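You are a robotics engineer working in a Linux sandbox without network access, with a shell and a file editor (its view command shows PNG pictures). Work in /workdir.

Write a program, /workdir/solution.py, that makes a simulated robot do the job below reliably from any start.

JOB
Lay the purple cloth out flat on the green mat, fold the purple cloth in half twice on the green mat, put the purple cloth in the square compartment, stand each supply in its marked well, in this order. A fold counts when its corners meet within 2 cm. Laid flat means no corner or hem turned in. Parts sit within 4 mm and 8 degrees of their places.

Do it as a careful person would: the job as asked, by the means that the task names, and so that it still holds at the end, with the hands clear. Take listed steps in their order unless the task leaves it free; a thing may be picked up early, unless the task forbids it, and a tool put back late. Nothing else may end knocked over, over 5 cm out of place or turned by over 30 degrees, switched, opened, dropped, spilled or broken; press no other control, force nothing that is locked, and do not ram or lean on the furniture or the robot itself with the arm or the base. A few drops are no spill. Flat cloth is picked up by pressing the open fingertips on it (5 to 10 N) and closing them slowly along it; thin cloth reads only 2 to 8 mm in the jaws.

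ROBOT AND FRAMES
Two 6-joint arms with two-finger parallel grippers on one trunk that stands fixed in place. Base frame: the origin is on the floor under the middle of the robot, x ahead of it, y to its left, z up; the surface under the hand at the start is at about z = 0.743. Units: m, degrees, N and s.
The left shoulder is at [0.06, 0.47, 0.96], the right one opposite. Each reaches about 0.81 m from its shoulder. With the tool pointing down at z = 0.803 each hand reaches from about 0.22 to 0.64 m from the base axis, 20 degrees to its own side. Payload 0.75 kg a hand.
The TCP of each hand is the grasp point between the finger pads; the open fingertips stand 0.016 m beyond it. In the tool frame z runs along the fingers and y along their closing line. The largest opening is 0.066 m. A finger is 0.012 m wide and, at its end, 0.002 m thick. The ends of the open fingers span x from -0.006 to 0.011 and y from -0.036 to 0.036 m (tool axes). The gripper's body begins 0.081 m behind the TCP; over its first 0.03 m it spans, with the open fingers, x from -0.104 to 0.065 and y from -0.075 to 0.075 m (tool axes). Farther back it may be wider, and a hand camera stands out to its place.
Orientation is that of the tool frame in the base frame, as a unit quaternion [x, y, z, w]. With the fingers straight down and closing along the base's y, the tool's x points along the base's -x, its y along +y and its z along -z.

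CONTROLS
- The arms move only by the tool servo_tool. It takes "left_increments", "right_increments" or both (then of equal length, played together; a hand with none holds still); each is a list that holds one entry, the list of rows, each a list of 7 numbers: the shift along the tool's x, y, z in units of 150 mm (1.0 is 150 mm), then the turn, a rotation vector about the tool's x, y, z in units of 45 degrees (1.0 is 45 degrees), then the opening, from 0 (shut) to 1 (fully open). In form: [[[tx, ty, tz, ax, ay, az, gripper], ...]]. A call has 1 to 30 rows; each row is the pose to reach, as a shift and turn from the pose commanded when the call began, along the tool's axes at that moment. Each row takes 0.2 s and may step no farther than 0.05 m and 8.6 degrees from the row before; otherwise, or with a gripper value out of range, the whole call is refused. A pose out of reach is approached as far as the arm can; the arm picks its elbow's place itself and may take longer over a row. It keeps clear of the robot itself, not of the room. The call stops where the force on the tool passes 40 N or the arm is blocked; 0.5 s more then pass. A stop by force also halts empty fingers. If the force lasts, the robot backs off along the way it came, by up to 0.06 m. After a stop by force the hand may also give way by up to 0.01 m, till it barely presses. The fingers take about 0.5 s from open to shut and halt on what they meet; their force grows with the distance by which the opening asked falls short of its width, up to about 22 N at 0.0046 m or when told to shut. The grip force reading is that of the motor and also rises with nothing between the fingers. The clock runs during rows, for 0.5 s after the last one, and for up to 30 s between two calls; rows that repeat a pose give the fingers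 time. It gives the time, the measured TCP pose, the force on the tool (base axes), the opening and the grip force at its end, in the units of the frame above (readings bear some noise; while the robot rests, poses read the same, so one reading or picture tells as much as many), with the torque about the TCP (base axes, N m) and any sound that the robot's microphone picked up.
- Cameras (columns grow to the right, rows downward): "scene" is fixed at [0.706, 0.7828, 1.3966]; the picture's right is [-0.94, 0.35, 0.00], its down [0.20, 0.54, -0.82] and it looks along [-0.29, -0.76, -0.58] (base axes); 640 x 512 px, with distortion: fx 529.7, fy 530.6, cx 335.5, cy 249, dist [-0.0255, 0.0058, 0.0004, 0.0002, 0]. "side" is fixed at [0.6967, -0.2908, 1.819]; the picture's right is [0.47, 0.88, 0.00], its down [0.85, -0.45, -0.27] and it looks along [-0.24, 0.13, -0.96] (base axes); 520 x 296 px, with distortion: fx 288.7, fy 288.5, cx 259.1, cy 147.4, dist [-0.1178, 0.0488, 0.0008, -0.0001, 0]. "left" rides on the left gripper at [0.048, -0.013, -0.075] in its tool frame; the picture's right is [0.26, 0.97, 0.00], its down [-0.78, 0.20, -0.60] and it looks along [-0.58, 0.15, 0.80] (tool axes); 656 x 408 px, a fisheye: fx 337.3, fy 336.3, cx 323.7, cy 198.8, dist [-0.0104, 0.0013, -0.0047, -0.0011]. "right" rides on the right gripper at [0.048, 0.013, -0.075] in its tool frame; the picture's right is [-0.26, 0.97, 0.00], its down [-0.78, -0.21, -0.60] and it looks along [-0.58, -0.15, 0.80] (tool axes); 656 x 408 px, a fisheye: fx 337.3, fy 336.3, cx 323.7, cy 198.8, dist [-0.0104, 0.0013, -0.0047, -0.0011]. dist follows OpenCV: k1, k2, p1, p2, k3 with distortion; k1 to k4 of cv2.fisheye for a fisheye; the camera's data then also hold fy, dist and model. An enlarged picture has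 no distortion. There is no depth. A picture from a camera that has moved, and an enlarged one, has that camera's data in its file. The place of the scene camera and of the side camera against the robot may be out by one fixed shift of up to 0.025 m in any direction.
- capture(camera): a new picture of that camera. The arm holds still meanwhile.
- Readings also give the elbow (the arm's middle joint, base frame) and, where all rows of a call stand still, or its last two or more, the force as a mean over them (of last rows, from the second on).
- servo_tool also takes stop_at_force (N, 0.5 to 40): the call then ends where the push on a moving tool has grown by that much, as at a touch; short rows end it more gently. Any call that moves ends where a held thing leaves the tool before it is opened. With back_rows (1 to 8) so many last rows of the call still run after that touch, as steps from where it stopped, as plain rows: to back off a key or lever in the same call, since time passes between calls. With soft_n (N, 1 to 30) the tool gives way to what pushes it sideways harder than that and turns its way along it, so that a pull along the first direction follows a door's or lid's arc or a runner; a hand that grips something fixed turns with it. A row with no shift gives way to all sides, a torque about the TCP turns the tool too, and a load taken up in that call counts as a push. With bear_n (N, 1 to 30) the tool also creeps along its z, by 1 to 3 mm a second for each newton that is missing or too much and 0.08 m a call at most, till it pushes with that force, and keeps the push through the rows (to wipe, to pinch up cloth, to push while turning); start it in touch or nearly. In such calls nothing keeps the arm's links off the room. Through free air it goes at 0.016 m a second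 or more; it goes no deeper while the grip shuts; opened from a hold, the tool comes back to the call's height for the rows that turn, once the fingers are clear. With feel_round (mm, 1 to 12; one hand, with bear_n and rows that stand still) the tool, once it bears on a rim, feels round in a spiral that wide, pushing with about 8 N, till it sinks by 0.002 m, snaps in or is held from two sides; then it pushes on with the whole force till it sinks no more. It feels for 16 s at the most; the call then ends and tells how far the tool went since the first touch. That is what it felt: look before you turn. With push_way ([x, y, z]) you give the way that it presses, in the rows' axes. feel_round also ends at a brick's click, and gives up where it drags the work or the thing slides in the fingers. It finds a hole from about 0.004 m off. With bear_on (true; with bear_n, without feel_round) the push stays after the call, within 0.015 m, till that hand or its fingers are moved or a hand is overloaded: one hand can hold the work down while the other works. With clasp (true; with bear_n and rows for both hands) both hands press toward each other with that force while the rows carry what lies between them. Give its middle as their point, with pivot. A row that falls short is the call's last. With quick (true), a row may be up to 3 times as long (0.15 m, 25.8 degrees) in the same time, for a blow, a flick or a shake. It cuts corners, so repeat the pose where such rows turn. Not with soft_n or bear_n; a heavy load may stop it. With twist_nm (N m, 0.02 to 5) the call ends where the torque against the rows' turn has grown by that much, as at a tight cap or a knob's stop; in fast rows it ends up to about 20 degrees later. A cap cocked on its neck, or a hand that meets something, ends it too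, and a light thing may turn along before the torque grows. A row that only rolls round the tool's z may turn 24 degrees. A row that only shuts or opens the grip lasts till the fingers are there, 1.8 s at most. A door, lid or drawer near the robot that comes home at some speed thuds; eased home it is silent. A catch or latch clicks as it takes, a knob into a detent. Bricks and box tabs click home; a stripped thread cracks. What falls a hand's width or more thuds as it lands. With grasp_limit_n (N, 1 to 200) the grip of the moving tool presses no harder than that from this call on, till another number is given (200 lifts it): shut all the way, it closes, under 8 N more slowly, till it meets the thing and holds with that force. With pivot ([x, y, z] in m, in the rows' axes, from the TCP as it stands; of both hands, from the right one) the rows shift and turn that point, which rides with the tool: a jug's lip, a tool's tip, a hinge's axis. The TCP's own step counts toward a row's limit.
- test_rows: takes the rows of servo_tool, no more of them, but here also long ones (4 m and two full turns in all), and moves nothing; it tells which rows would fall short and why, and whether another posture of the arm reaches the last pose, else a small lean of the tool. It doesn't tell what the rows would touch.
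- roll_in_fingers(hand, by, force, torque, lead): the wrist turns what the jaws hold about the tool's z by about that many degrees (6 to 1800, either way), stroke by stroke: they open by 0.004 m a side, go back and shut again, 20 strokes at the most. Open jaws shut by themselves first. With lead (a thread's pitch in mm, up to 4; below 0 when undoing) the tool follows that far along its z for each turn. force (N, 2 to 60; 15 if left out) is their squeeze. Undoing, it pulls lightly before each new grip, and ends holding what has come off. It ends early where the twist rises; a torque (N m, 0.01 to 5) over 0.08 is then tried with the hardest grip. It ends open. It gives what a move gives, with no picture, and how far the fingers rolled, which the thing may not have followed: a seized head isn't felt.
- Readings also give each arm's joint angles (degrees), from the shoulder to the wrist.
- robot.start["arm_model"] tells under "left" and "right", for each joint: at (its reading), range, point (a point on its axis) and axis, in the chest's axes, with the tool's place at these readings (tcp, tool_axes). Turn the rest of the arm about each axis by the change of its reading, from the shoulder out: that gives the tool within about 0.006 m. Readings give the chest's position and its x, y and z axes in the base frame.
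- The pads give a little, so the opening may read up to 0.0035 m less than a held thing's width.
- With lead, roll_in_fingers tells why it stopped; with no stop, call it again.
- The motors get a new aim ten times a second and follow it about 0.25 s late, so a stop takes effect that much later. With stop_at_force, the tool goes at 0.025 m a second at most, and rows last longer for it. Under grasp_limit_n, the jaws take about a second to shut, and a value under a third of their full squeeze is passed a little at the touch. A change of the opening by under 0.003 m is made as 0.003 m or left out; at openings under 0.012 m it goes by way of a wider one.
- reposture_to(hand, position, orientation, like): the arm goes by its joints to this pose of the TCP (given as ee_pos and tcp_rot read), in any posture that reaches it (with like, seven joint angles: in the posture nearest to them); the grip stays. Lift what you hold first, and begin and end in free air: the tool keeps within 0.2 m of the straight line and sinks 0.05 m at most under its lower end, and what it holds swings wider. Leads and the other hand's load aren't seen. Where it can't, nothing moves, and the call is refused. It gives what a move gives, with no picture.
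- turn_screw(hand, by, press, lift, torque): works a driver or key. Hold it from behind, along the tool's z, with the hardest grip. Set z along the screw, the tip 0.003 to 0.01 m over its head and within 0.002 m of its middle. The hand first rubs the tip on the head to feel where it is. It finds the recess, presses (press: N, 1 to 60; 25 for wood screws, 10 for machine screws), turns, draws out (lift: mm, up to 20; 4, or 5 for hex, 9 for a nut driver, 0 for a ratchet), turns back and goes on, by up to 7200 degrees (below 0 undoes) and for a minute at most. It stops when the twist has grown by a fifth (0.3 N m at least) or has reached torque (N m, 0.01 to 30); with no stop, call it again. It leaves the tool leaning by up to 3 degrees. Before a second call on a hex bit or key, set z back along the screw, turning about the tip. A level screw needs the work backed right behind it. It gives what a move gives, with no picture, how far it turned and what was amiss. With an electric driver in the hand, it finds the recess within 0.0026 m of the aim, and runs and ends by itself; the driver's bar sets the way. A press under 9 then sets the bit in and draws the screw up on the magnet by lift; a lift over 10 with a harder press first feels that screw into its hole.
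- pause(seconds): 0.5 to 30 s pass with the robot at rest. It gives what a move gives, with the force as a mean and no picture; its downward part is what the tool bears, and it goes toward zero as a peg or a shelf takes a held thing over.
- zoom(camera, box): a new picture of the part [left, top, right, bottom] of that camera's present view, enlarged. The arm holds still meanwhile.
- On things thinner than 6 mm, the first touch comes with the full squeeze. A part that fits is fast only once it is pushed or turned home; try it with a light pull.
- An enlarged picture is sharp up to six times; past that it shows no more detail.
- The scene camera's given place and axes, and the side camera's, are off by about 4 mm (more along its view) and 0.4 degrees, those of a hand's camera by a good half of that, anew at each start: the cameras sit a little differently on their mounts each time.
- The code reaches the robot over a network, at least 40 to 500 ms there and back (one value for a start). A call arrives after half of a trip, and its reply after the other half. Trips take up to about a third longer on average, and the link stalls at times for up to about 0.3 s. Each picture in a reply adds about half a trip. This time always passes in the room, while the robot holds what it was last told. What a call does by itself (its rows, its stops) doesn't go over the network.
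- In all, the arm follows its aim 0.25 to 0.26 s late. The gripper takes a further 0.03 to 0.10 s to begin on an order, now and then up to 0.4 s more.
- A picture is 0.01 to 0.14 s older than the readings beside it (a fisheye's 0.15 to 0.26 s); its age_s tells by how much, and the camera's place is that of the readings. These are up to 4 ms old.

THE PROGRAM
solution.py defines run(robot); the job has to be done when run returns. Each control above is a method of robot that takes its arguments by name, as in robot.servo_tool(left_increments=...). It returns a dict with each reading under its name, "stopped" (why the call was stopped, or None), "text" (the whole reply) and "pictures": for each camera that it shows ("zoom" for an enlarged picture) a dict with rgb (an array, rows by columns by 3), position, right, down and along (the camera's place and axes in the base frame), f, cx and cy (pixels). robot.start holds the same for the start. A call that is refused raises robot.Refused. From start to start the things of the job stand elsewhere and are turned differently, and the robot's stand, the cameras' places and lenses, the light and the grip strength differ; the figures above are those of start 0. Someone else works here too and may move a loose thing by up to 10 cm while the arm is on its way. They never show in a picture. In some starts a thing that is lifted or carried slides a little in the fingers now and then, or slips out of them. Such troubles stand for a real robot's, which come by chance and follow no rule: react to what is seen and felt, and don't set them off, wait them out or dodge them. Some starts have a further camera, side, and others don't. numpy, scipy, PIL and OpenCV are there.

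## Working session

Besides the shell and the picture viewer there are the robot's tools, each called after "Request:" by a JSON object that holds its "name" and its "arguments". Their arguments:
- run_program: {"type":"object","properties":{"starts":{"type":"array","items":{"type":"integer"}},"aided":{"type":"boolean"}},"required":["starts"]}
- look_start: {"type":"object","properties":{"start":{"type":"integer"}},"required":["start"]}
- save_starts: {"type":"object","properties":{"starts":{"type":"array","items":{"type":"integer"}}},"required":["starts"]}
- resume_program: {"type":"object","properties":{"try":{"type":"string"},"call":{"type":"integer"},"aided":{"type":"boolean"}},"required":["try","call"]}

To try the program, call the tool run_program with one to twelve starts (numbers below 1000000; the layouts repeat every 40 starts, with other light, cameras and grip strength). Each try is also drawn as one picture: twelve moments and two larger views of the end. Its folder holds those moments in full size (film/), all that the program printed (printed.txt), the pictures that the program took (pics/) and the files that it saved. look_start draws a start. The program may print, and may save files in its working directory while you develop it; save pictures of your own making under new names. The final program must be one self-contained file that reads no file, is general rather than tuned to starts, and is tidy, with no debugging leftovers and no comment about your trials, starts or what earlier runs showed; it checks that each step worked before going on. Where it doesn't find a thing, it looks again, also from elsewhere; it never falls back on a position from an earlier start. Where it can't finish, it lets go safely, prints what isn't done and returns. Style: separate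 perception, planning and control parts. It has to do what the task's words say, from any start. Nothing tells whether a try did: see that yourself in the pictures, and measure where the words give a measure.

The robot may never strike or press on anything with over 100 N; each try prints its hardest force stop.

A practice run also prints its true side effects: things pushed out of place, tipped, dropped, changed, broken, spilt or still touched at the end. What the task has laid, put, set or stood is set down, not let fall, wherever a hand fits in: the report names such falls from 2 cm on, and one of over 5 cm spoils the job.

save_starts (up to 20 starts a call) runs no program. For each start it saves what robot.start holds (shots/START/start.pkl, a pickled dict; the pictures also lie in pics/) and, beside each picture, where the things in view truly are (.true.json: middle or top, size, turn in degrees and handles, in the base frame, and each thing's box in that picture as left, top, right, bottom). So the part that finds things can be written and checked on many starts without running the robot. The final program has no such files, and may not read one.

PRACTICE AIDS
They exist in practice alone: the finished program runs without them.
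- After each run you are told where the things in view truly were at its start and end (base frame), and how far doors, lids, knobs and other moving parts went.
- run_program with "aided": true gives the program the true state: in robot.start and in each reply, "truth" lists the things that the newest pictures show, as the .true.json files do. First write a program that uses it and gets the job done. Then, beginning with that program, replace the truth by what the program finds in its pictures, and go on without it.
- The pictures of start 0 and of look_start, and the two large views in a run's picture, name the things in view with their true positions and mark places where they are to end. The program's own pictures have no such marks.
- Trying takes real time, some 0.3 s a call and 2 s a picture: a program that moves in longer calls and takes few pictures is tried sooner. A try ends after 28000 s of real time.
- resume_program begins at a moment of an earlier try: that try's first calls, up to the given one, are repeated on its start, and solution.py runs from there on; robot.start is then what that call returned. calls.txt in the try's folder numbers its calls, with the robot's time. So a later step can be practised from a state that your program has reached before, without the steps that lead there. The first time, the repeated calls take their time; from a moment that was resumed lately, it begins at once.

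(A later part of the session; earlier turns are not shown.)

```bash
cd /workdir/dev && cat src/75_cloth_moves.py src/77_cloth_steps.py
```

```text
# ======================================================================================
# Control: handling the cloth
# ======================================================================================

PRESS_FORCE = 10.0
GATHERED_GAP = {1: 0.008, 4: 0.016}
CLOSING_SHIFT = {1: 0.003, 4: -0.004}
TAUT_FORCE = 3.5
LEVEL_TOLERANCE = 0.00025
PINCH_OPENING = 0.046
PINCH_FORCE = {1: 8.0, 2: 15.0}
PINCHED_GAPS = {1: (EMPTY_GAP, EMPTY_GAP), 2: (0.003, EMPTY_GAP)}


def survey(rig, centre, half=MAT_HALF + 0.04, hands=HANDS, z=MAT_Z + 0.002):
    """The cloth's silhouette round a place; without the overhead camera the hands' cameras help out."""
    views = [rig.look_at(camera, at_height(box_corners(centre, half), MAT_Z)) for camera in rig.fixed]
    if "side" not in rig.fixed:
        aside = 0.16 + 0.10 * (len(hands) - 1)
        rig.go({h: [rig.arms[h].reaching(centre + [-0.03, aside * SIDE[h], 0.36], -90 * SIDE[h])] for h in hands},
               opening=FULL_OPENING, rest=True)
        views += [rig.look(h) for h in hands]
    shape = Silhouette(views, centre, np.maximum(half, 0.32), z)
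    if not shape.found:
        raise Setback("the purple cloth was not found")
    return shape


def travel(rig, holds, **options):
    """Pass through a list of holds in free air."""
    holds = [reachable(rig.arms, hold) for hold in holds]
    rig.go({h: [hold[h] for hold in holds] for h in holds[0]}, **options)


def touch(rig, hold, force):
    """Come to rest just above the poses, then press both fingertips of each hand on the table."""
    rig.settle(reachable(rig.arms, moved(hold, UP * 0.012)), 0.002, 2)
    rig.follow({h: [shifted(t, UP * 0.004), nudge(rig.give(h, 0.7 * force), t[:3, 3]) @ t] for h, t in hold.items()})
    for _ in range(6):
        say("  step", [(round(float(rig.force(h)[2]), 1), round(float(rig.tips(h)[2, 1] - t[2, 1]) * 57.3, 1)) for h, t in hold.items()])  #D
        twists = {}
        for h, tips in hold.items():
            lack, slope = force - rig.force(h)[2], tips[2, 1] - rig.tips(h)[2, 1]
            twist = rig.give(h, 0.0 if -7 < lack < 1.5 else np.clip(0.8 * lack, -5, 7))
            if twist.any() or abs(slope) * rig.opening[h] > LEVEL_TOLERANCE:
                twists[h] = [twist + np.append(np.zeros(3), np.cross(tips[:3, 1], UP) * slope)]
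        if not twists:
            break
        rig.work(twists)
    say("  force", err(rig, hold), [rig.force(h).round(1) for h in hold], "level", [round(float(rig.tips(h)[2, 1]) * 57.3, 1) for h in hold])  #D


def stroke(rig, courses, widths):
    """Move the jaws through the widths while the pressing hands go through the matching poses."""
    rig.work({h: [twist_between(poses[0], t) for t in poses[1:]] for h, poses in courses.items()}, widths[1:])


def nip_edge(rig, nips, shape):
    """Check the cloth's edge from close by and nip it; gives the hold, or None if the cloth is no longer there."""
    bite, layers = max((nip.bite, nip.layers) for nip in nips.values())
    widths = np.linspace(bite + 0.008, GATHERED_GAP[layers], 7)
    hover = {h: astride(nip, widths[0], nip.step) for h, nip in nips.items()}
    travel(rig, [moved(hover, UP * 0.09), moved(hover, UP * 0.035)], opening=widths[0], rest=True)
    aimed = {}
    for h, nip in nips.items():
        view = rig.look(h)
        if not shape.agrees_with(view, nip.tips[:3, 3]):
            say("RES DISAGREE", h)  #D
            return None
        offset = edge_offset(view, nip.tips[:3, 3] + UP * 0.002 * nip.layers, nip.way)
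        say("  edge", h, offset and mm(offset))  #D
        aimed[h] = nip._replace(tips=shifted(nip.tips, nip.way * np.clip(offset or 0.0, -0.015, 0.015 / nip.layers ** 3)))
    courses = {h: [astride(nip, w, nip.step) for w in widths] for h, nip in aimed.items()}
    touch(rig, {h: poses[0] for h, poses in courses.items()}, PRESS_FORCE)
    stroke(rig, courses, widths)
    rig.work({h: [np.pad(nip.way * CLOSING_SHIFT[layers], (0, 3)) - rig.give(h, PRESS_FORCE * ease) for ease in (0.3, 0.5, 0.7, 1.0)]
              for h, nip in nips.items()}, [widths[-1], 0.0])
    return closed(aimed)


def release(rig, hold, outward, room=0.034):
    """Open the jaws with the inner fingers nearly still, then rise outward, which tips the flaps over."""
    rig.grip(hold, 0.009)
    course = ((0.15, 0.0), (0.3, 0.0), (0.44, 0.001), (0.62, 0.005), (0.82, 0.014), (1.0, 0.045))
    holds = [reachable(rig.arms, {h: shifted(t, outward[h] * room * out - t[:3, 2] * up) for h, t in hold.items()})
             for out, up in course]
    rig.follow({h: [step[h] for step in holds] for h in hold}, np.linspace(0.009, room, 4)[1:])


def let_go(rig, hold, outward, opening=0.026):
    """Open the jaws while moving on just above the table, so that the flaps in them are laid outward."""
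    holds = [reachable(rig.arms, moved(hold, outward * d)) for d in (0.004, 0.008, 0.013, 0.022, 0.036)]
    rig.follow({h: [step[h] for step in holds] for h in hold}, np.array([0.3, 0.6, 1.0]) * opening)


def put_back(rig, hold, nips):
    """Give up a hold where it was taken."""
    back = {h: shifted(t, UP * 0.007 - nips[h].way * 0.004) for h, t in hold.items()}
    travel(rig, [back], pace=0.02)
    release(rig, back, {h: -nips[h].way for h in hold})


def pick_up(rig, nips, shape, least_gap=EMPTY_GAP):
    """A hold with cloth in every hand, which is lifted a little; or else None, with the hands parked."""
    hold = nips and nip_edge(rig, nips, shape)
    if not hold:
        park(rig)
        return None
    travel(rig, [moved(hold, UP * 0.04)], opening=0.0, pace=0.014)
    nipped(rig, nips)  #D
    if all(rig.gap(h) > least_gap for h in hold):
        return hold
    put_back(rig, hold, nips)
    park(rig)
    return None


def sweep(rig, spots, beyond=0.012):
    """Pin the cloth inside each spot with one fingertip and stroke it flat with the other."""
    for nips in sweep_turns(rig.arms, spots):
        widths = np.linspace(0.003, min(max(nip.bite for nip in nips.values()) + beyond, 0.064), 8)
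        rises = np.minimum(widths / 20, 0.001)
        courses = {h: [shifted(astride(nip, w, -rise), UP * rise / 2) for w, rise in zip(widths, rises)]
                   for h, nip in nips.items()}
        first, last = ({h: poses[k] for h, poses in courses.items()} for k in (0, -1))
        travel(rig, [moved(first, UP * 0.08), moved(first, UP * 0.012)], opening=widths[0], rest=True)
        touch(rig, first, 7.0)
        stroke(rig, courses, widths)
        park(rig, list(nips))


def tension(rig):
    line = unit(rig.place("left") - rig.place("right"))
    return line @ (rig.force("right") - rig.force("left")) / 2


def stretch(rig, hold, widest=0.36):
    """Draw the hands apart until the cloth between them is just taut; gives the width gained."""
    extra = 0.0
    while tension(rig) < TAUT_FORCE and length(line_of(hold)) + extra < widest and holding(rig, hold):
        extra += 0.016
        travel(rig, [widened(hold, extra)])
    say("RES  taut", round(length(line_of(hold)) + extra, 3), round(tension(rig), 1), [rig.gap(h) for h in hold])  #D
    return min(extra - np.clip(0.002 * (tension(rig) - 1.5), 0.0, 0.02), widest - length(line_of(hold)))


def trail(rig, hand, mat):
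    """Let the cloth hang from one hand, then draw it along the mat so that its lowest corner trails."""
    arm, side = rig.arms[hand], SIDE[hand]
    near, far = max(mat[0] - 0.17, 0.27), min(mat[0] + 0.19, 0.63)
    places = [at_height(rig.place(hand), max(rig.place(hand)[2] - MAT_Z, 0.10)), at_height(mat, 0.46),
              [near, mat[1] - 0.02 - 0.17 * side, 0.48], [near + 0.05, mat[1] + 0.02 * side, 0.32],
              [far - 0.02, mat[1] + 0.17 * side, 0.035], [far, mat[1] + 0.18 * side, 0.008]]
    poses = [arm.reaching(np.add(place, UP * MAT_Z), -50 * side) for place in places]
    rig.go({hand: poses})
    let_go(rig, {hand: poses[-1]}, heading(35 * side))
    park(rig)


def spread(rig, hold, yaws, mat, aside, outward):
    """Let the cloth hang taut between the hands and draw it down on the mat, toward the robot or outward."""
    drop, way = CLOTH_SIDE - FLAP, heading(0.0 if outward else 180.0)
    last = work_centre(mat) + way * (CLOTH_SIDE / 2 - FLAP) + [0.0, aside, 0.006]
    places = way_over_edge(last, drop, mat) if outward else way_down(last, way, drop, min(drop + 0.11, FARTHEST_HANG - last[0]))
    start, first = middle_of(hold) + UP * 0.08, places[0] + UP * 0.015
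    extra = max(0.23 - length(line_of(hold)), 0.0)
    rise = [widened(squared_up(rig.arms, hold, yaws, start + share * (first - start) + UP * lift, share), share * extra)
            for share, lift in ((0.5, 0.12), (1.0, 0.0))]
    travel(rig, [moved(hold, UP * 0.08)] + rise)
    taut = widened(rise[-1], stretch(rig, rise[-1]))
    travel(rig, [moved(taut, place - first) for place in places])
    let_go(rig, moved(taut, last - first), way)
    park(rig)


def iron(rig, shape, centre):
    """Press on two corners with shut fingers and drag the open cloth to a place, which also smooths it."""
    corners, inset = shape.quadrangle(), 0.02
    away = -1.0 if shape.centre[0] > centre[0] - 0.002 else 1.0
    starts = {}
    for h, (own, opposite, other) in zip(HANDS, ((0, 3, 1), (1, 2, 0)) if away < 0 else ((3, 0, 2), (2, 1, 3))):
        inward = unit(corners[opposite] - corners[own])
        edge = shape.entry(corners[own] + inset * unit(corners[other] - corners[own]), inward)
        starts[h] = at_height(edge + 0.012 * inward, MAT_Z)
    x = np.mean([start[0] for start in starts.values()])
    x += away * max(away * (centre[0] - x) + CLOTH_SIDE / 2 - 0.01, 0.018)
    width = max(length(starts["left"] - starts["right"]) + 0.002, CLOTH_SIDE - 2 * inset + 0.008)
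    shifts = {h: np.array([x, centre[1] + SIDE[h] * width / 2, MAT_Z]) - starts[h] for h in HANDS}
    hold = {}
    for h, arm in rig.arms.items():
        for back in np.arange(0.0, 0.2, 0.005):
            place = starts[h] + shifts[h] + [-away * back, 0.0, 0.0]
            tips = arm.reaching(place, None if away > 0 else -10 * SIDE[h])
            hold[h] = shifted(tips, -shifts[h])
            if length(tips[:3, 3] - place) < 0.001:
                break
    hold = reachable(rig.arms, hold)
    travel(rig, [moved(hold, UP * 0.08), moved(hold, UP * 0.012)], opening=0.0, rest=True)
    touch(rig, hold, 5.0)
    rig.push({h: np.outer(np.linspace(0, 1, 7)[1:], shifts[h]) for h in HANDS})
    park(rig)


def shove(rig, ways, distance):
    """Move the pressing hands along their ways until together they have gone so far."""
    starts = {h: rig.place(h) for h in ways}
    for _ in range(4):
        missing = distance - sum((rig.place(h) - starts[h]) @ way for h, way in ways.items())
        say("  shove", mm(missing))  #D
        if missing < 0.001:
            break
        rig.push({h: np.outer([0.5, 1.0], way * (missing / len(ways) + 0.001)) for h, way in ways.items()})


def square_up(rig, shape):
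    """Press on the ends of the open cloth's shorter diagonal with shut fingers, and draw it out to its true length."""
    short, long = sorted(shape.quadrangle()[[[0, 2], [3, 1]]], key=lambda ends: length(ends[0] - ends[1]))
    line, gain = at_height(unit(short[0] - short[1]), 0.0), (length(long[0] - long[1]) - length(short[0] - short[1])) / 2
    hold = reachable(rig.arms, {h: rig.arms[h].reaching(at_height(end, MAT_Z) - SIDE[h] * line * 0.035)
                                for h, end in zip(HANDS, short)})
    travel(rig, [moved(hold, UP * 0.08), moved(hold, UP * 0.012)], opening=0.0, rest=True)
    touch(rig, hold, 5.0)
    shove(rig, {h: SIDE[h] * line for h in HANDS}, gain + 0.001)
    park(rig)


def tuck_in(rig, corners, distance):
    """Pin the outer layers at the last crease, and push the inner ones, which stick out opposite, toward it."""
    aside = 0.03 * unit(corners[1] - corners[0])
    hold = facing_hold(rig.arms, corners[0] + aside, corners[3] + aside, (-0.01, 0.005))
    travel(rig, [moved(hold, UP * 0.08), moved(hold, UP * 0.03)], opening=0.02, rest=True)
    touch(rig, hold, 5.0)
    stacked(rig, "pinned", heading(0.0))  #D
    way = -unit(line_of(hold))
    shove(rig, {"left": way}, distance + 0.006 - (rig.place("left") - hold["left"][:3, 3]) @ way)
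    stacked(rig, "shoved", heading(0.0)); closeup(rig, middle_of(hold), "shoved", 0.08)  #D
    park(rig)


def draw_top_layer(rig, corners, top, shift, z):
    """Draw the top layer's corner outward with one fingertip, while the other one stops the layers under it."""
    way, grip = at_height(unit(shift), 0.0), top + 0.03 * unit(corners[1] - corners[0]) + 0.014 * unit(corners[3] - corners[0])
    inward = across(unit(corners[1] - corners[0]))
    span = (grip - corners[0]) @ inward / -(way[:2] @ inward) + 0.002
    options = [option for option in nip_options(rig.arms["right"], at_height(grip, z), way, span) if option[1].way @ way > 0.9]
    if not options:
        raise Setback("the cloth is out of reach")
    widths = np.linspace(span, span - length(shift), 6).clip(0.008, FULL_OPENING)
    course = [shifted(astride(options[0][1], width, -0.002), UP * 0.002) for width in widths]
    hold = {"right": course[0]}
    travel(rig, [moved(hold, UP * 0.08), moved(hold, UP * 0.03)], opening=widths[0], rest=True)
    touch(rig, hold, 6.0)
    stroke(rig, {"right": course}, widths)
    stacked(rig, "drawn", at_height(unit(corners[3] - corners[0]), 0.0)); closeup(rig, middle_of(hold), "drawn", 0.05)  #D
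    park(rig, ["right"])


def slide(rig, shape, goal, swing):
    """Press on the cloth's middle with the right hand's open fingers and slide it to a place, turning it."""
    course = sliding_course(rig.arms["right"], at_height(shape.centre, MAT_Z + 0.002), at_height(goal, MAT_Z + 0.002), swing)
    hold = {"right": course[0]}
    travel(rig, [moved(hold, UP * 0.08), moved(hold, UP * 0.04)], opening=0.06, rest=True)
    if shape.agrees_with(rig.look("right"), course[0][:3, 3], 0.12):
        touch(rig, hold, PRESS_FORCE)
        sink = rig.give("right", PRESS_FORCE) + np.pad(UP * (rig.place("right")[2] - course[0][2, 3]), (0, 3))
        rig.follow({"right": [nudge(sink, tips[:3, 3]) @ tips for tips in course[1:]]})
        say("RES slid", round(swing), rig.force("right").round(), mm(rig.place("right") - at_height(goal, MAT_Z)), round(float(rig.tips("right")[2, 1]) * 57.3, 1))  #D
    park(rig, ["right"])


def pinch(rig, hold, force):
    """Press the open fingertips on the cloth and close them along it, which raises a ridge between the jaws."""
    touch(rig, hold, force)
    rig.grip(hold, np.linspace(PINCH_OPENING - 0.004, 0.010, 10))
    rig.work({h: [-rig.give(h, force * ease) for ease in (0.3, 0.6, 1.0)] for h in hold}, 0.0)


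def unpinch(rig, hold, force):
    """Smooth the ridge out again by opening the fingers on the cloth."""
    rig.work({h: [rig.give(h, force)] * 14 for h in hold}, np.linspace(0.0, 0.064, 14).clip(0.008))
    park(rig)


def hang_and_lay(rig, hold, crease, mat):
    """Lift the cloth by the ends of its new crease until the halves hang together, and draw it onto the mat."""
    way, drop, swing = heading(0.0), CLOTH_SIDE / 2 - 0.01, wrap(90 - bearing(line_of(hold)))
    travel(rig, [rolled(rig.arms, moved(hold, UP * height), 0.0) for height in (0.015, 0.03, 0.05, 0.18)], pace=0.03)
    hanging(rig, hold)  #D
    if not holding(rig, hold):
        raise Setback("the cloth slipped from the fingers")
    turning = [rolled(rig.arms, placed(hold, middle_of(hold) + UP * 0.18, part), 0.0)
               for part in np.linspace(0, swing, 2 + int(abs(swing) / 20))[1:]]
    course = [rolled(rig.arms, placed(hold, place, swing), -18.0) for place in way_over_edge(crease, drop, mat)]
    travel(rig, turning + course[:2], pace=0.03)
    travel(rig, course[2:], pace=0.02, rest=True)
    leaving = ((0.012, 0.002, 0.0), (0.02, 0.006, 0.002), (0.028, 0.012, 0.008), (0.034, 0.02, 0.02), (0.034, 0.03, 0.05))
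    holds = [reachable(rig.arms, {h: shifted(t, UP * (up + width / 2 * abs(t[2, 1])) + way * out) for h, t in course[-1].items()})
             for width, out, up in leaving]
    rig.follow({h: [step[h] for step in holds] for h in hold}, [width for width, _, _ in leaving])
    park(rig)


def drag_into(rig, hold, compartment, flap):
    """Draw the folded cloth by its crease over the compartment's wall and lay it on the floor."""
    tips, way = hold["right"], -compartment[:3, 1]
    wall, end = (compartment[:3, 3] + way * reach for reach in (-COMPARTMENT_HALF, COMPARTMENT_HALF - flap - 0.016))
    places = [at_height(wall - way * 0.03, RIM_Z + 0.016), at_height(wall + way * 0.03, RIM_Z + 0.016),
              end - way * 0.06 + UP * 0.016, end + UP * 0.01]
    holds = [{"right": pose(place, tips[:3, :3])} for place in places]
    travel(rig, holds, pace=0.02, rest=True)
    stacked(rig, "dragged", way)  #D
    release(rig, holds[-1], {"right": way}, 0.02)
    closeup(rig, compartment[:3, 3], "rel", 0.08)  #D
    sweep(rig, [(end + way * flap + UP * 0.003, -way, flap + 0.03)], beyond=-0.008)
# ======================================================================================
# Control: the cloth's steps of the job
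# ======================================================================================


def lift_heap(rig, shape, bite):
    """Nip the heap beside the mat at a far-reaching tip with the left hand; gives the hold or None."""
    shape = survey(rig, at_height(shape.centre, MAT_Z), 0.22, ["left"], MAT_Z)
    angles = shape.angles(0.02)
    tips = sorted(shape.tips(), key=lambda k: angles[k] / 2000 + 0.3 * shape.outline[k, 1] - length(shape.outline[k] - shape.centre))
    nips = next(filter(None, (single_nip(rig.arms, shape, k, bite, ["left"], TABLE_Z) for k in tips)), None)
    draw(shape, closed(nips or {}), "heap")  #D
    return pick_up(rig, nips, shape)


def lift_anywhere(rig, shape, bench):
    """Pinch the cloth up inside its outline; gives the hold or None."""
    hold = hauling_hold(rig.arms, shape, bench)
    draw(shape, hold, "haul")  #D
    travel(rig, [moved(hold, UP * 0.11), moved(hold, UP * 0.04)], opening=PINCH_OPENING, rest=True)
    pinch(rig, hold, PRESS_FORCE)
    travel(rig, [moved(hold, UP * 0.06)], pace=0.02)
    say("RES hauled", [rig.gap(h) for h in hold])  #D
    if holding(rig, hold):
        return hold
    park(rig)
    return None


def bring_to_mat(rig, bench):
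    """Find the cloth and, unless it lies on the mat, fetch it there."""
    for count in range(9):
        shape = survey(rig, bench.mat + [0.05, 0.0, 0.0], np.array([0.30, 0.56]))
        if is_on_mat(shape.centre, bench.mat, -0.03):
            return
        if shape.centre[1] > bench.mat[1] + MAT_HALF[1] and count % 4 < 3:
            hold = lift_heap(rig, shape, NIP_BITE + 0.008 * (count % 4))
        else:
            hold = lift_anywhere(rig, shape, bench)
        for hand in hold or ():
            rig.go({hand: [rig.arms[hand].reaching(at_height(shape.centre + [0.02, -0.05 * SIDE[hand]], MAT_Z + 0.44))]})
            trail(rig, hand, bench.mat)
    raise Setback("the cloth could not be brought onto the mat")


def smooth_out(rig, shape, mat, slack, held_corners):
    """Sweep and drag the open cloth in turn while that promises to get it flat; gives its last silhouette."""
    for count in range(4):
        draw(shape, {}, "smooth%d" % count, [s[0] for s in rough_spots(shape, () if count else held_corners)])  #D
        if count % 2 or (count and is_flat(shape, slack + 0.001)):
            iron(rig, shape, work_centre(mat))
        else:
            sweep(rig, rough_spots(shape, () if count else held_corners))
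        shape = survey(rig, mat)
        say("RES   smoothed", count, mm(shape.faults()), mm(shape.sides()), "open", SPY.truth["purple cloth"]["lies_open"], mm(SPY.truth["purple cloth"]["top_z"] - MAT_Z), mm(ordered()[:, 2] - MAT_Z), "shear", mm(shear_of(shape.quadrangle())), mm(shear_of(ordered()[:, :2])))  #D
        tucked = shape.faults()[0].max() > (0.0135 if count else 0.018) + slack or (count and shape.sides().min() < 0.305)
        if (is_flat(shape, slack + 0.001 * bool(count)) and is_on_mat(shape.quadrangle(), mat)) or tucked:
            break
    for _ in range(2):
        if is_flat(shape, slack + 0.001) and abs(shear_of(shape.quadrangle())) > 0.005:
            square_up(rig, shape)
            shape = survey(rig, mat)
            say("RES   shear", mm(shear_of(shape.quadrangle())), mm(shear_of(ordered()[:, :2])), mm(shape.faults()), mm(shape.sides()))  #D
    return shape


def unfold(rig, shape, bench, last, misses):
    """Pick the cloth up and lay it out anew, in another way after each two misses; gives the move made, or None."""
    plans = (plan for plan in unfolding_plans(rig.arms, shape, last, NIP_BITE + 0.008 * (misses % 2))
             if all(is_on_mat(nip.tips[:3, 3], bench.mat) for nip in plan[1].values()))
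    kind, nips, yaws, aside = next(itertools.islice(plans, misses // 2, None), ("trail", None, None, 0.0))
    draw(shape, closed(nips or {}), kind)  #D
    if nips:
        hold = pick_up(rig, {h: clear_of_border(nip, bench.mat) for h, nip in nips.items()}, shape)
    else:
        hold = lift_anywhere(rig, shape, bench)
    if not hold:
        return None
    move = Move(kind, shape.area, kind == "hem" and shape.area > 0.8 * CLOTH_SIDE ** 2)
    if yaws:
        spread(rig, hold, yaws, bench.mat, aside, move.outward)
    else:
        trail(rig, *hold, bench.mat)
    return move


def lay_flat(rig, bench):
    """Unfold and smooth the cloth on the mat until it is seen to lie flat; gives its silhouette."""
    last, misses, mat = Move("trail", 0.0, False), 0, bench.mat
    bring_to_mat(rig, bench)
    for count in range(24):
        shape, slack = survey(rig, mat), 0.0005 * max(count - 8, 0)
        report("RES %d after %s%s: area %.2f" % (count, last.kind, "+" * int(last.outward), shape.area / CLOTH_SIDE ** 2))  #D
        try:
            if is_open(shape) and not misses:
                shape = smooth_out(rig, shape, mat, slack, (2, 3) if last.outward else (0, 1))
                if is_flat(shape, slack + 0.001) and is_on_mat(shape.quadrangle(), mat, 0.006):
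                    draw(shape, {}, "flat"); note_flat(); checkpoint(rig, "flat")  #D
                    return shape
            move = unfold(rig, shape, bench, last, misses)
            last, misses = (move, 0) if move else (last, misses + 1)
        except Setback as why:
            recover(rig, mat, why)
            misses += 2
    raise Setback("the cloth could not be laid flat")


def fold_in_half(rig, shape, mat, centre, layers):
    """Fold the open cloth across, or the folded one along the table's x, and lay it round `centre`; gives its silhouette."""
    for attempt in range(4):
        corners = np.roll(shape.quadrangle(), 1 - layers, 0)
        hold = facing_hold(rig.arms, (corners[0] + corners[3]) / 2, (corners[1] + corners[2]) / 2, PINCH_INSETS[layers])
        say("RES tilts", [round(tilt_of(t[:3, 2])) for t in hold.values()], mm(middle_of(hold)))  #D
        travel(rig, [moved(hold, UP * 0.09), moved(hold, UP * 0.03)], opening=PINCH_OPENING, rest=True)
        if all(shape.agrees_with(rig.look(h), tips[:3, 3]) for h, tips in hold.items()):
            force = PINCH_FORCE[layers] + 2 * attempt
            pinch(rig, hold, force)
            gathered(rig, hold, force, layers)  #D
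            if all(least < rig.gap(h) for h, least in zip(HANDS, PINCHED_GAPS[layers])):
                hang_and_lay(rig, widened(hold, 0.003), centre + [CLOTH_SIDE / 4 - FLAP, 0.0, 0.004 + 0.003 * layers], mat)
                return survey(rig, mat)
            unpinch(rig, hold, force)
            stacked(rig, "unpinched", heading(0.0))  #D
        else:
            park(rig)
        shape = survey(rig, mat)
    raise Setback("the cloth could not be pinched up for folding")


def fold_twice(rig, shape, mat, slack):
    """Fold the flat cloth to a quarter with its last crease facing away from the robot; gives its silhouette."""
    for layers, centre in ((1, strip_centre(rig.arms, mat)), (2, np.array([max(0.35, mat[0] - 0.10), mat[1] - 0.09, MAT_Z]))):
        shape = fold_in_half(rig, shape, mat, centre, layers)
        draw(shape, {}, "F%d" % layers); checkpoint(rig, "F%d" % layers); say("RES fold%d" % layers, mm(shape.sides()), mm(shape.faults())); stacked(rig, "released", heading(0.0)); closeup(rig, at_height(shape.centre, MAT_Z), "Fs", 0.16 / layers)  #D
        if not is_folded(shape, 2 * layers, slack):
            raise Setback("the corners of a fold do not meet")
    return shape


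def line_up(rig, shape, flat, mat, compartment):
    """Slide the folded cloth in front of the compartment, with its last crease facing it; gives its silhouette."""
    goal = np.clip(carry(compartment, [0.0, 0.255, 0.0])[:2], mat[:2] - MAT_HALF + 0.1, mat[:2] + MAT_HALF - 0.1)
    facing = bearing(-compartment[:3, 1])
    for _ in range(6):
        swing = wrap(facing - skew_of(shape.top_corner(flat)[0]))
        say("RES left over", round(swing), mm(shape.centre - goal[:2]), mm(shape.sides())); draw(shape, {}, "slid")  #D
        if abs(swing) < 4 and (np.abs(shape.centre - goal) < [0.01, 0.025]).all():
            return shape
        slide(rig, shape, goal, np.clip(swing, -110.0, 110.0))
        shape = survey(rig, mat)
    raise Setback("the folded cloth could not be turned to the compartment")


def stow_cloth(rig, folded, bench, slack):
    """Draw the folded cloth into the compartment by its last crease, and see that it lies there folded."""
    shape = folded
    for _ in range(5):
        bench.case = survey_case(rig, bench.mat)
        compartment = bench.case @ pose(COMPARTMENT)
        shape = line_up(rig, shape, folded, bench.mat, compartment)
        stacked(rig, "slid", heading(-90.0))  #D
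        near, far = at_height(shape.quadrangle()[1:3], MAT_Z)
        options = nip_options(rig.arms["right"], (near + far) / 2, np.cross(UP, unit(far - near)), CREASE_BITE, layers=4)
        hold = pick_up(rig, options and {"right": options[0][1]}, shape, 0.0025)
        if hold:
            drag_into(rig, hold, compartment, 0.023)
            shape = survey(rig, compartment[:3, 3], 0.16, ["right"], compartment[2, 3] + 0.004)
            overhang = np.abs(carry(np.linalg.inv(compartment), at_height(shape.outline, MAT_Z))[:, :2]).max() - COMPARTMENT_HALF
            draw(shape, {}, "box"); stacked(rig, "boxed", heading(-90.0)); checkpoint(rig, "box"); closeup(rig, compartment[:3, 3], "boxs", 0.08); say("RES box", mm(overhang), mm(shape.sides()), mm(shape.faults()))  #D
            if overhang > 0.003 or not is_folded(shape, 4, slack + 0.004):
                raise Setback("the cloth does not lie folded in the compartment")
            return
        sweep(rig, [((near + far) / 2 + UP * 0.003, np.cross(UP, unit(far - near)), CREASE_BITE + 0.02)], beyond=-0.008)
        shape = survey(rig, bench.mat)
    raise Setback("the folded cloth could not be picked up")


def put_cloth_away(rig, bench):
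    """Lay the cloth flat, fold it and stow it; whatever goes wrong is mended by starting over."""
    for attempt in range(8):
        slack = 0.002 * max(attempt - 2, 0)
        try:
            folded = fold_twice(rig, lay_flat(rig, bench), bench.mat, slack)
            return stow_cloth(rig, folded, bench, slack)
        except Setback as why:
            recover(rig, bench.mat, why)
    raise Setback("the cloth is not folded and in its compartment")
```

Request:
{"name": "resume_program", "arguments": {"try": "038_start257", "call": 119, "aided": true}}

```text
start 257: the program ran to its end; ended at 259 s after 54 calls; force stops 0; side effects: none; picture: runs/044_start257/film.png
truly, at the start (base frame, m): purple cloth middle [0.533, 0.312, 0.766], its own corners [[0.482, 0.407, 0.741], [0.488, 0.288, 0.741], [0.468, 0.223, 0.741], [0.558, 0.383, 0.756]], 18% lying open; green mat top [0.425, -0.04, 0.743], turned -90.0 degrees; square compartment top [0.452, -0.395, 0.745], turned -90.0 degrees; small foam ball middle [0.276, 0.293, 0.762], turned -73.0 degrees; small glue pot middle [0.319, 0.213, 0.761], turned 55.0 degrees; blue pin tube middle [0.369, 0.327, 0.764], turned 68.0 degrees; red ribbon roll middle [0.388, 0.434, 0.755], turned 10.0 degrees; gold thread bobbin middle [0.379, 0.236, 0.76], turned 75.0 degrees
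truly, at the end (base frame, m): purple cloth middle [0.389, -0.121, 0.747], its own corners [[0.304, -0.043, 0.746], [0.311, -0.042, 0.748], [0.312, -0.042, 0.744], [0.308, -0.042, 0.745]], 26% lying open; green mat top [0.425, -0.04, 0.743], turned -90.0 degrees; square compartment top [0.452, -0.395, 0.745], turned -90.0 degrees; small foam ball middle [0.276, 0.293, 0.762], turned -73.0 degrees; small glue pot middle [0.319, 0.213, 0.761], turned 55.0 degrees; blue pin tube middle [0.369, 0.327, 0.764], turned 68.0 degrees; red ribbon roll middle [0.388, 0.434, 0.755], turned 10.0 degrees; gold thread bobbin middle [0.379, 0.236, 0.76], turned 75.0 degrees; wooden kit case middle [0.41, -0.395, 0.752], turned -90.0 degrees
```

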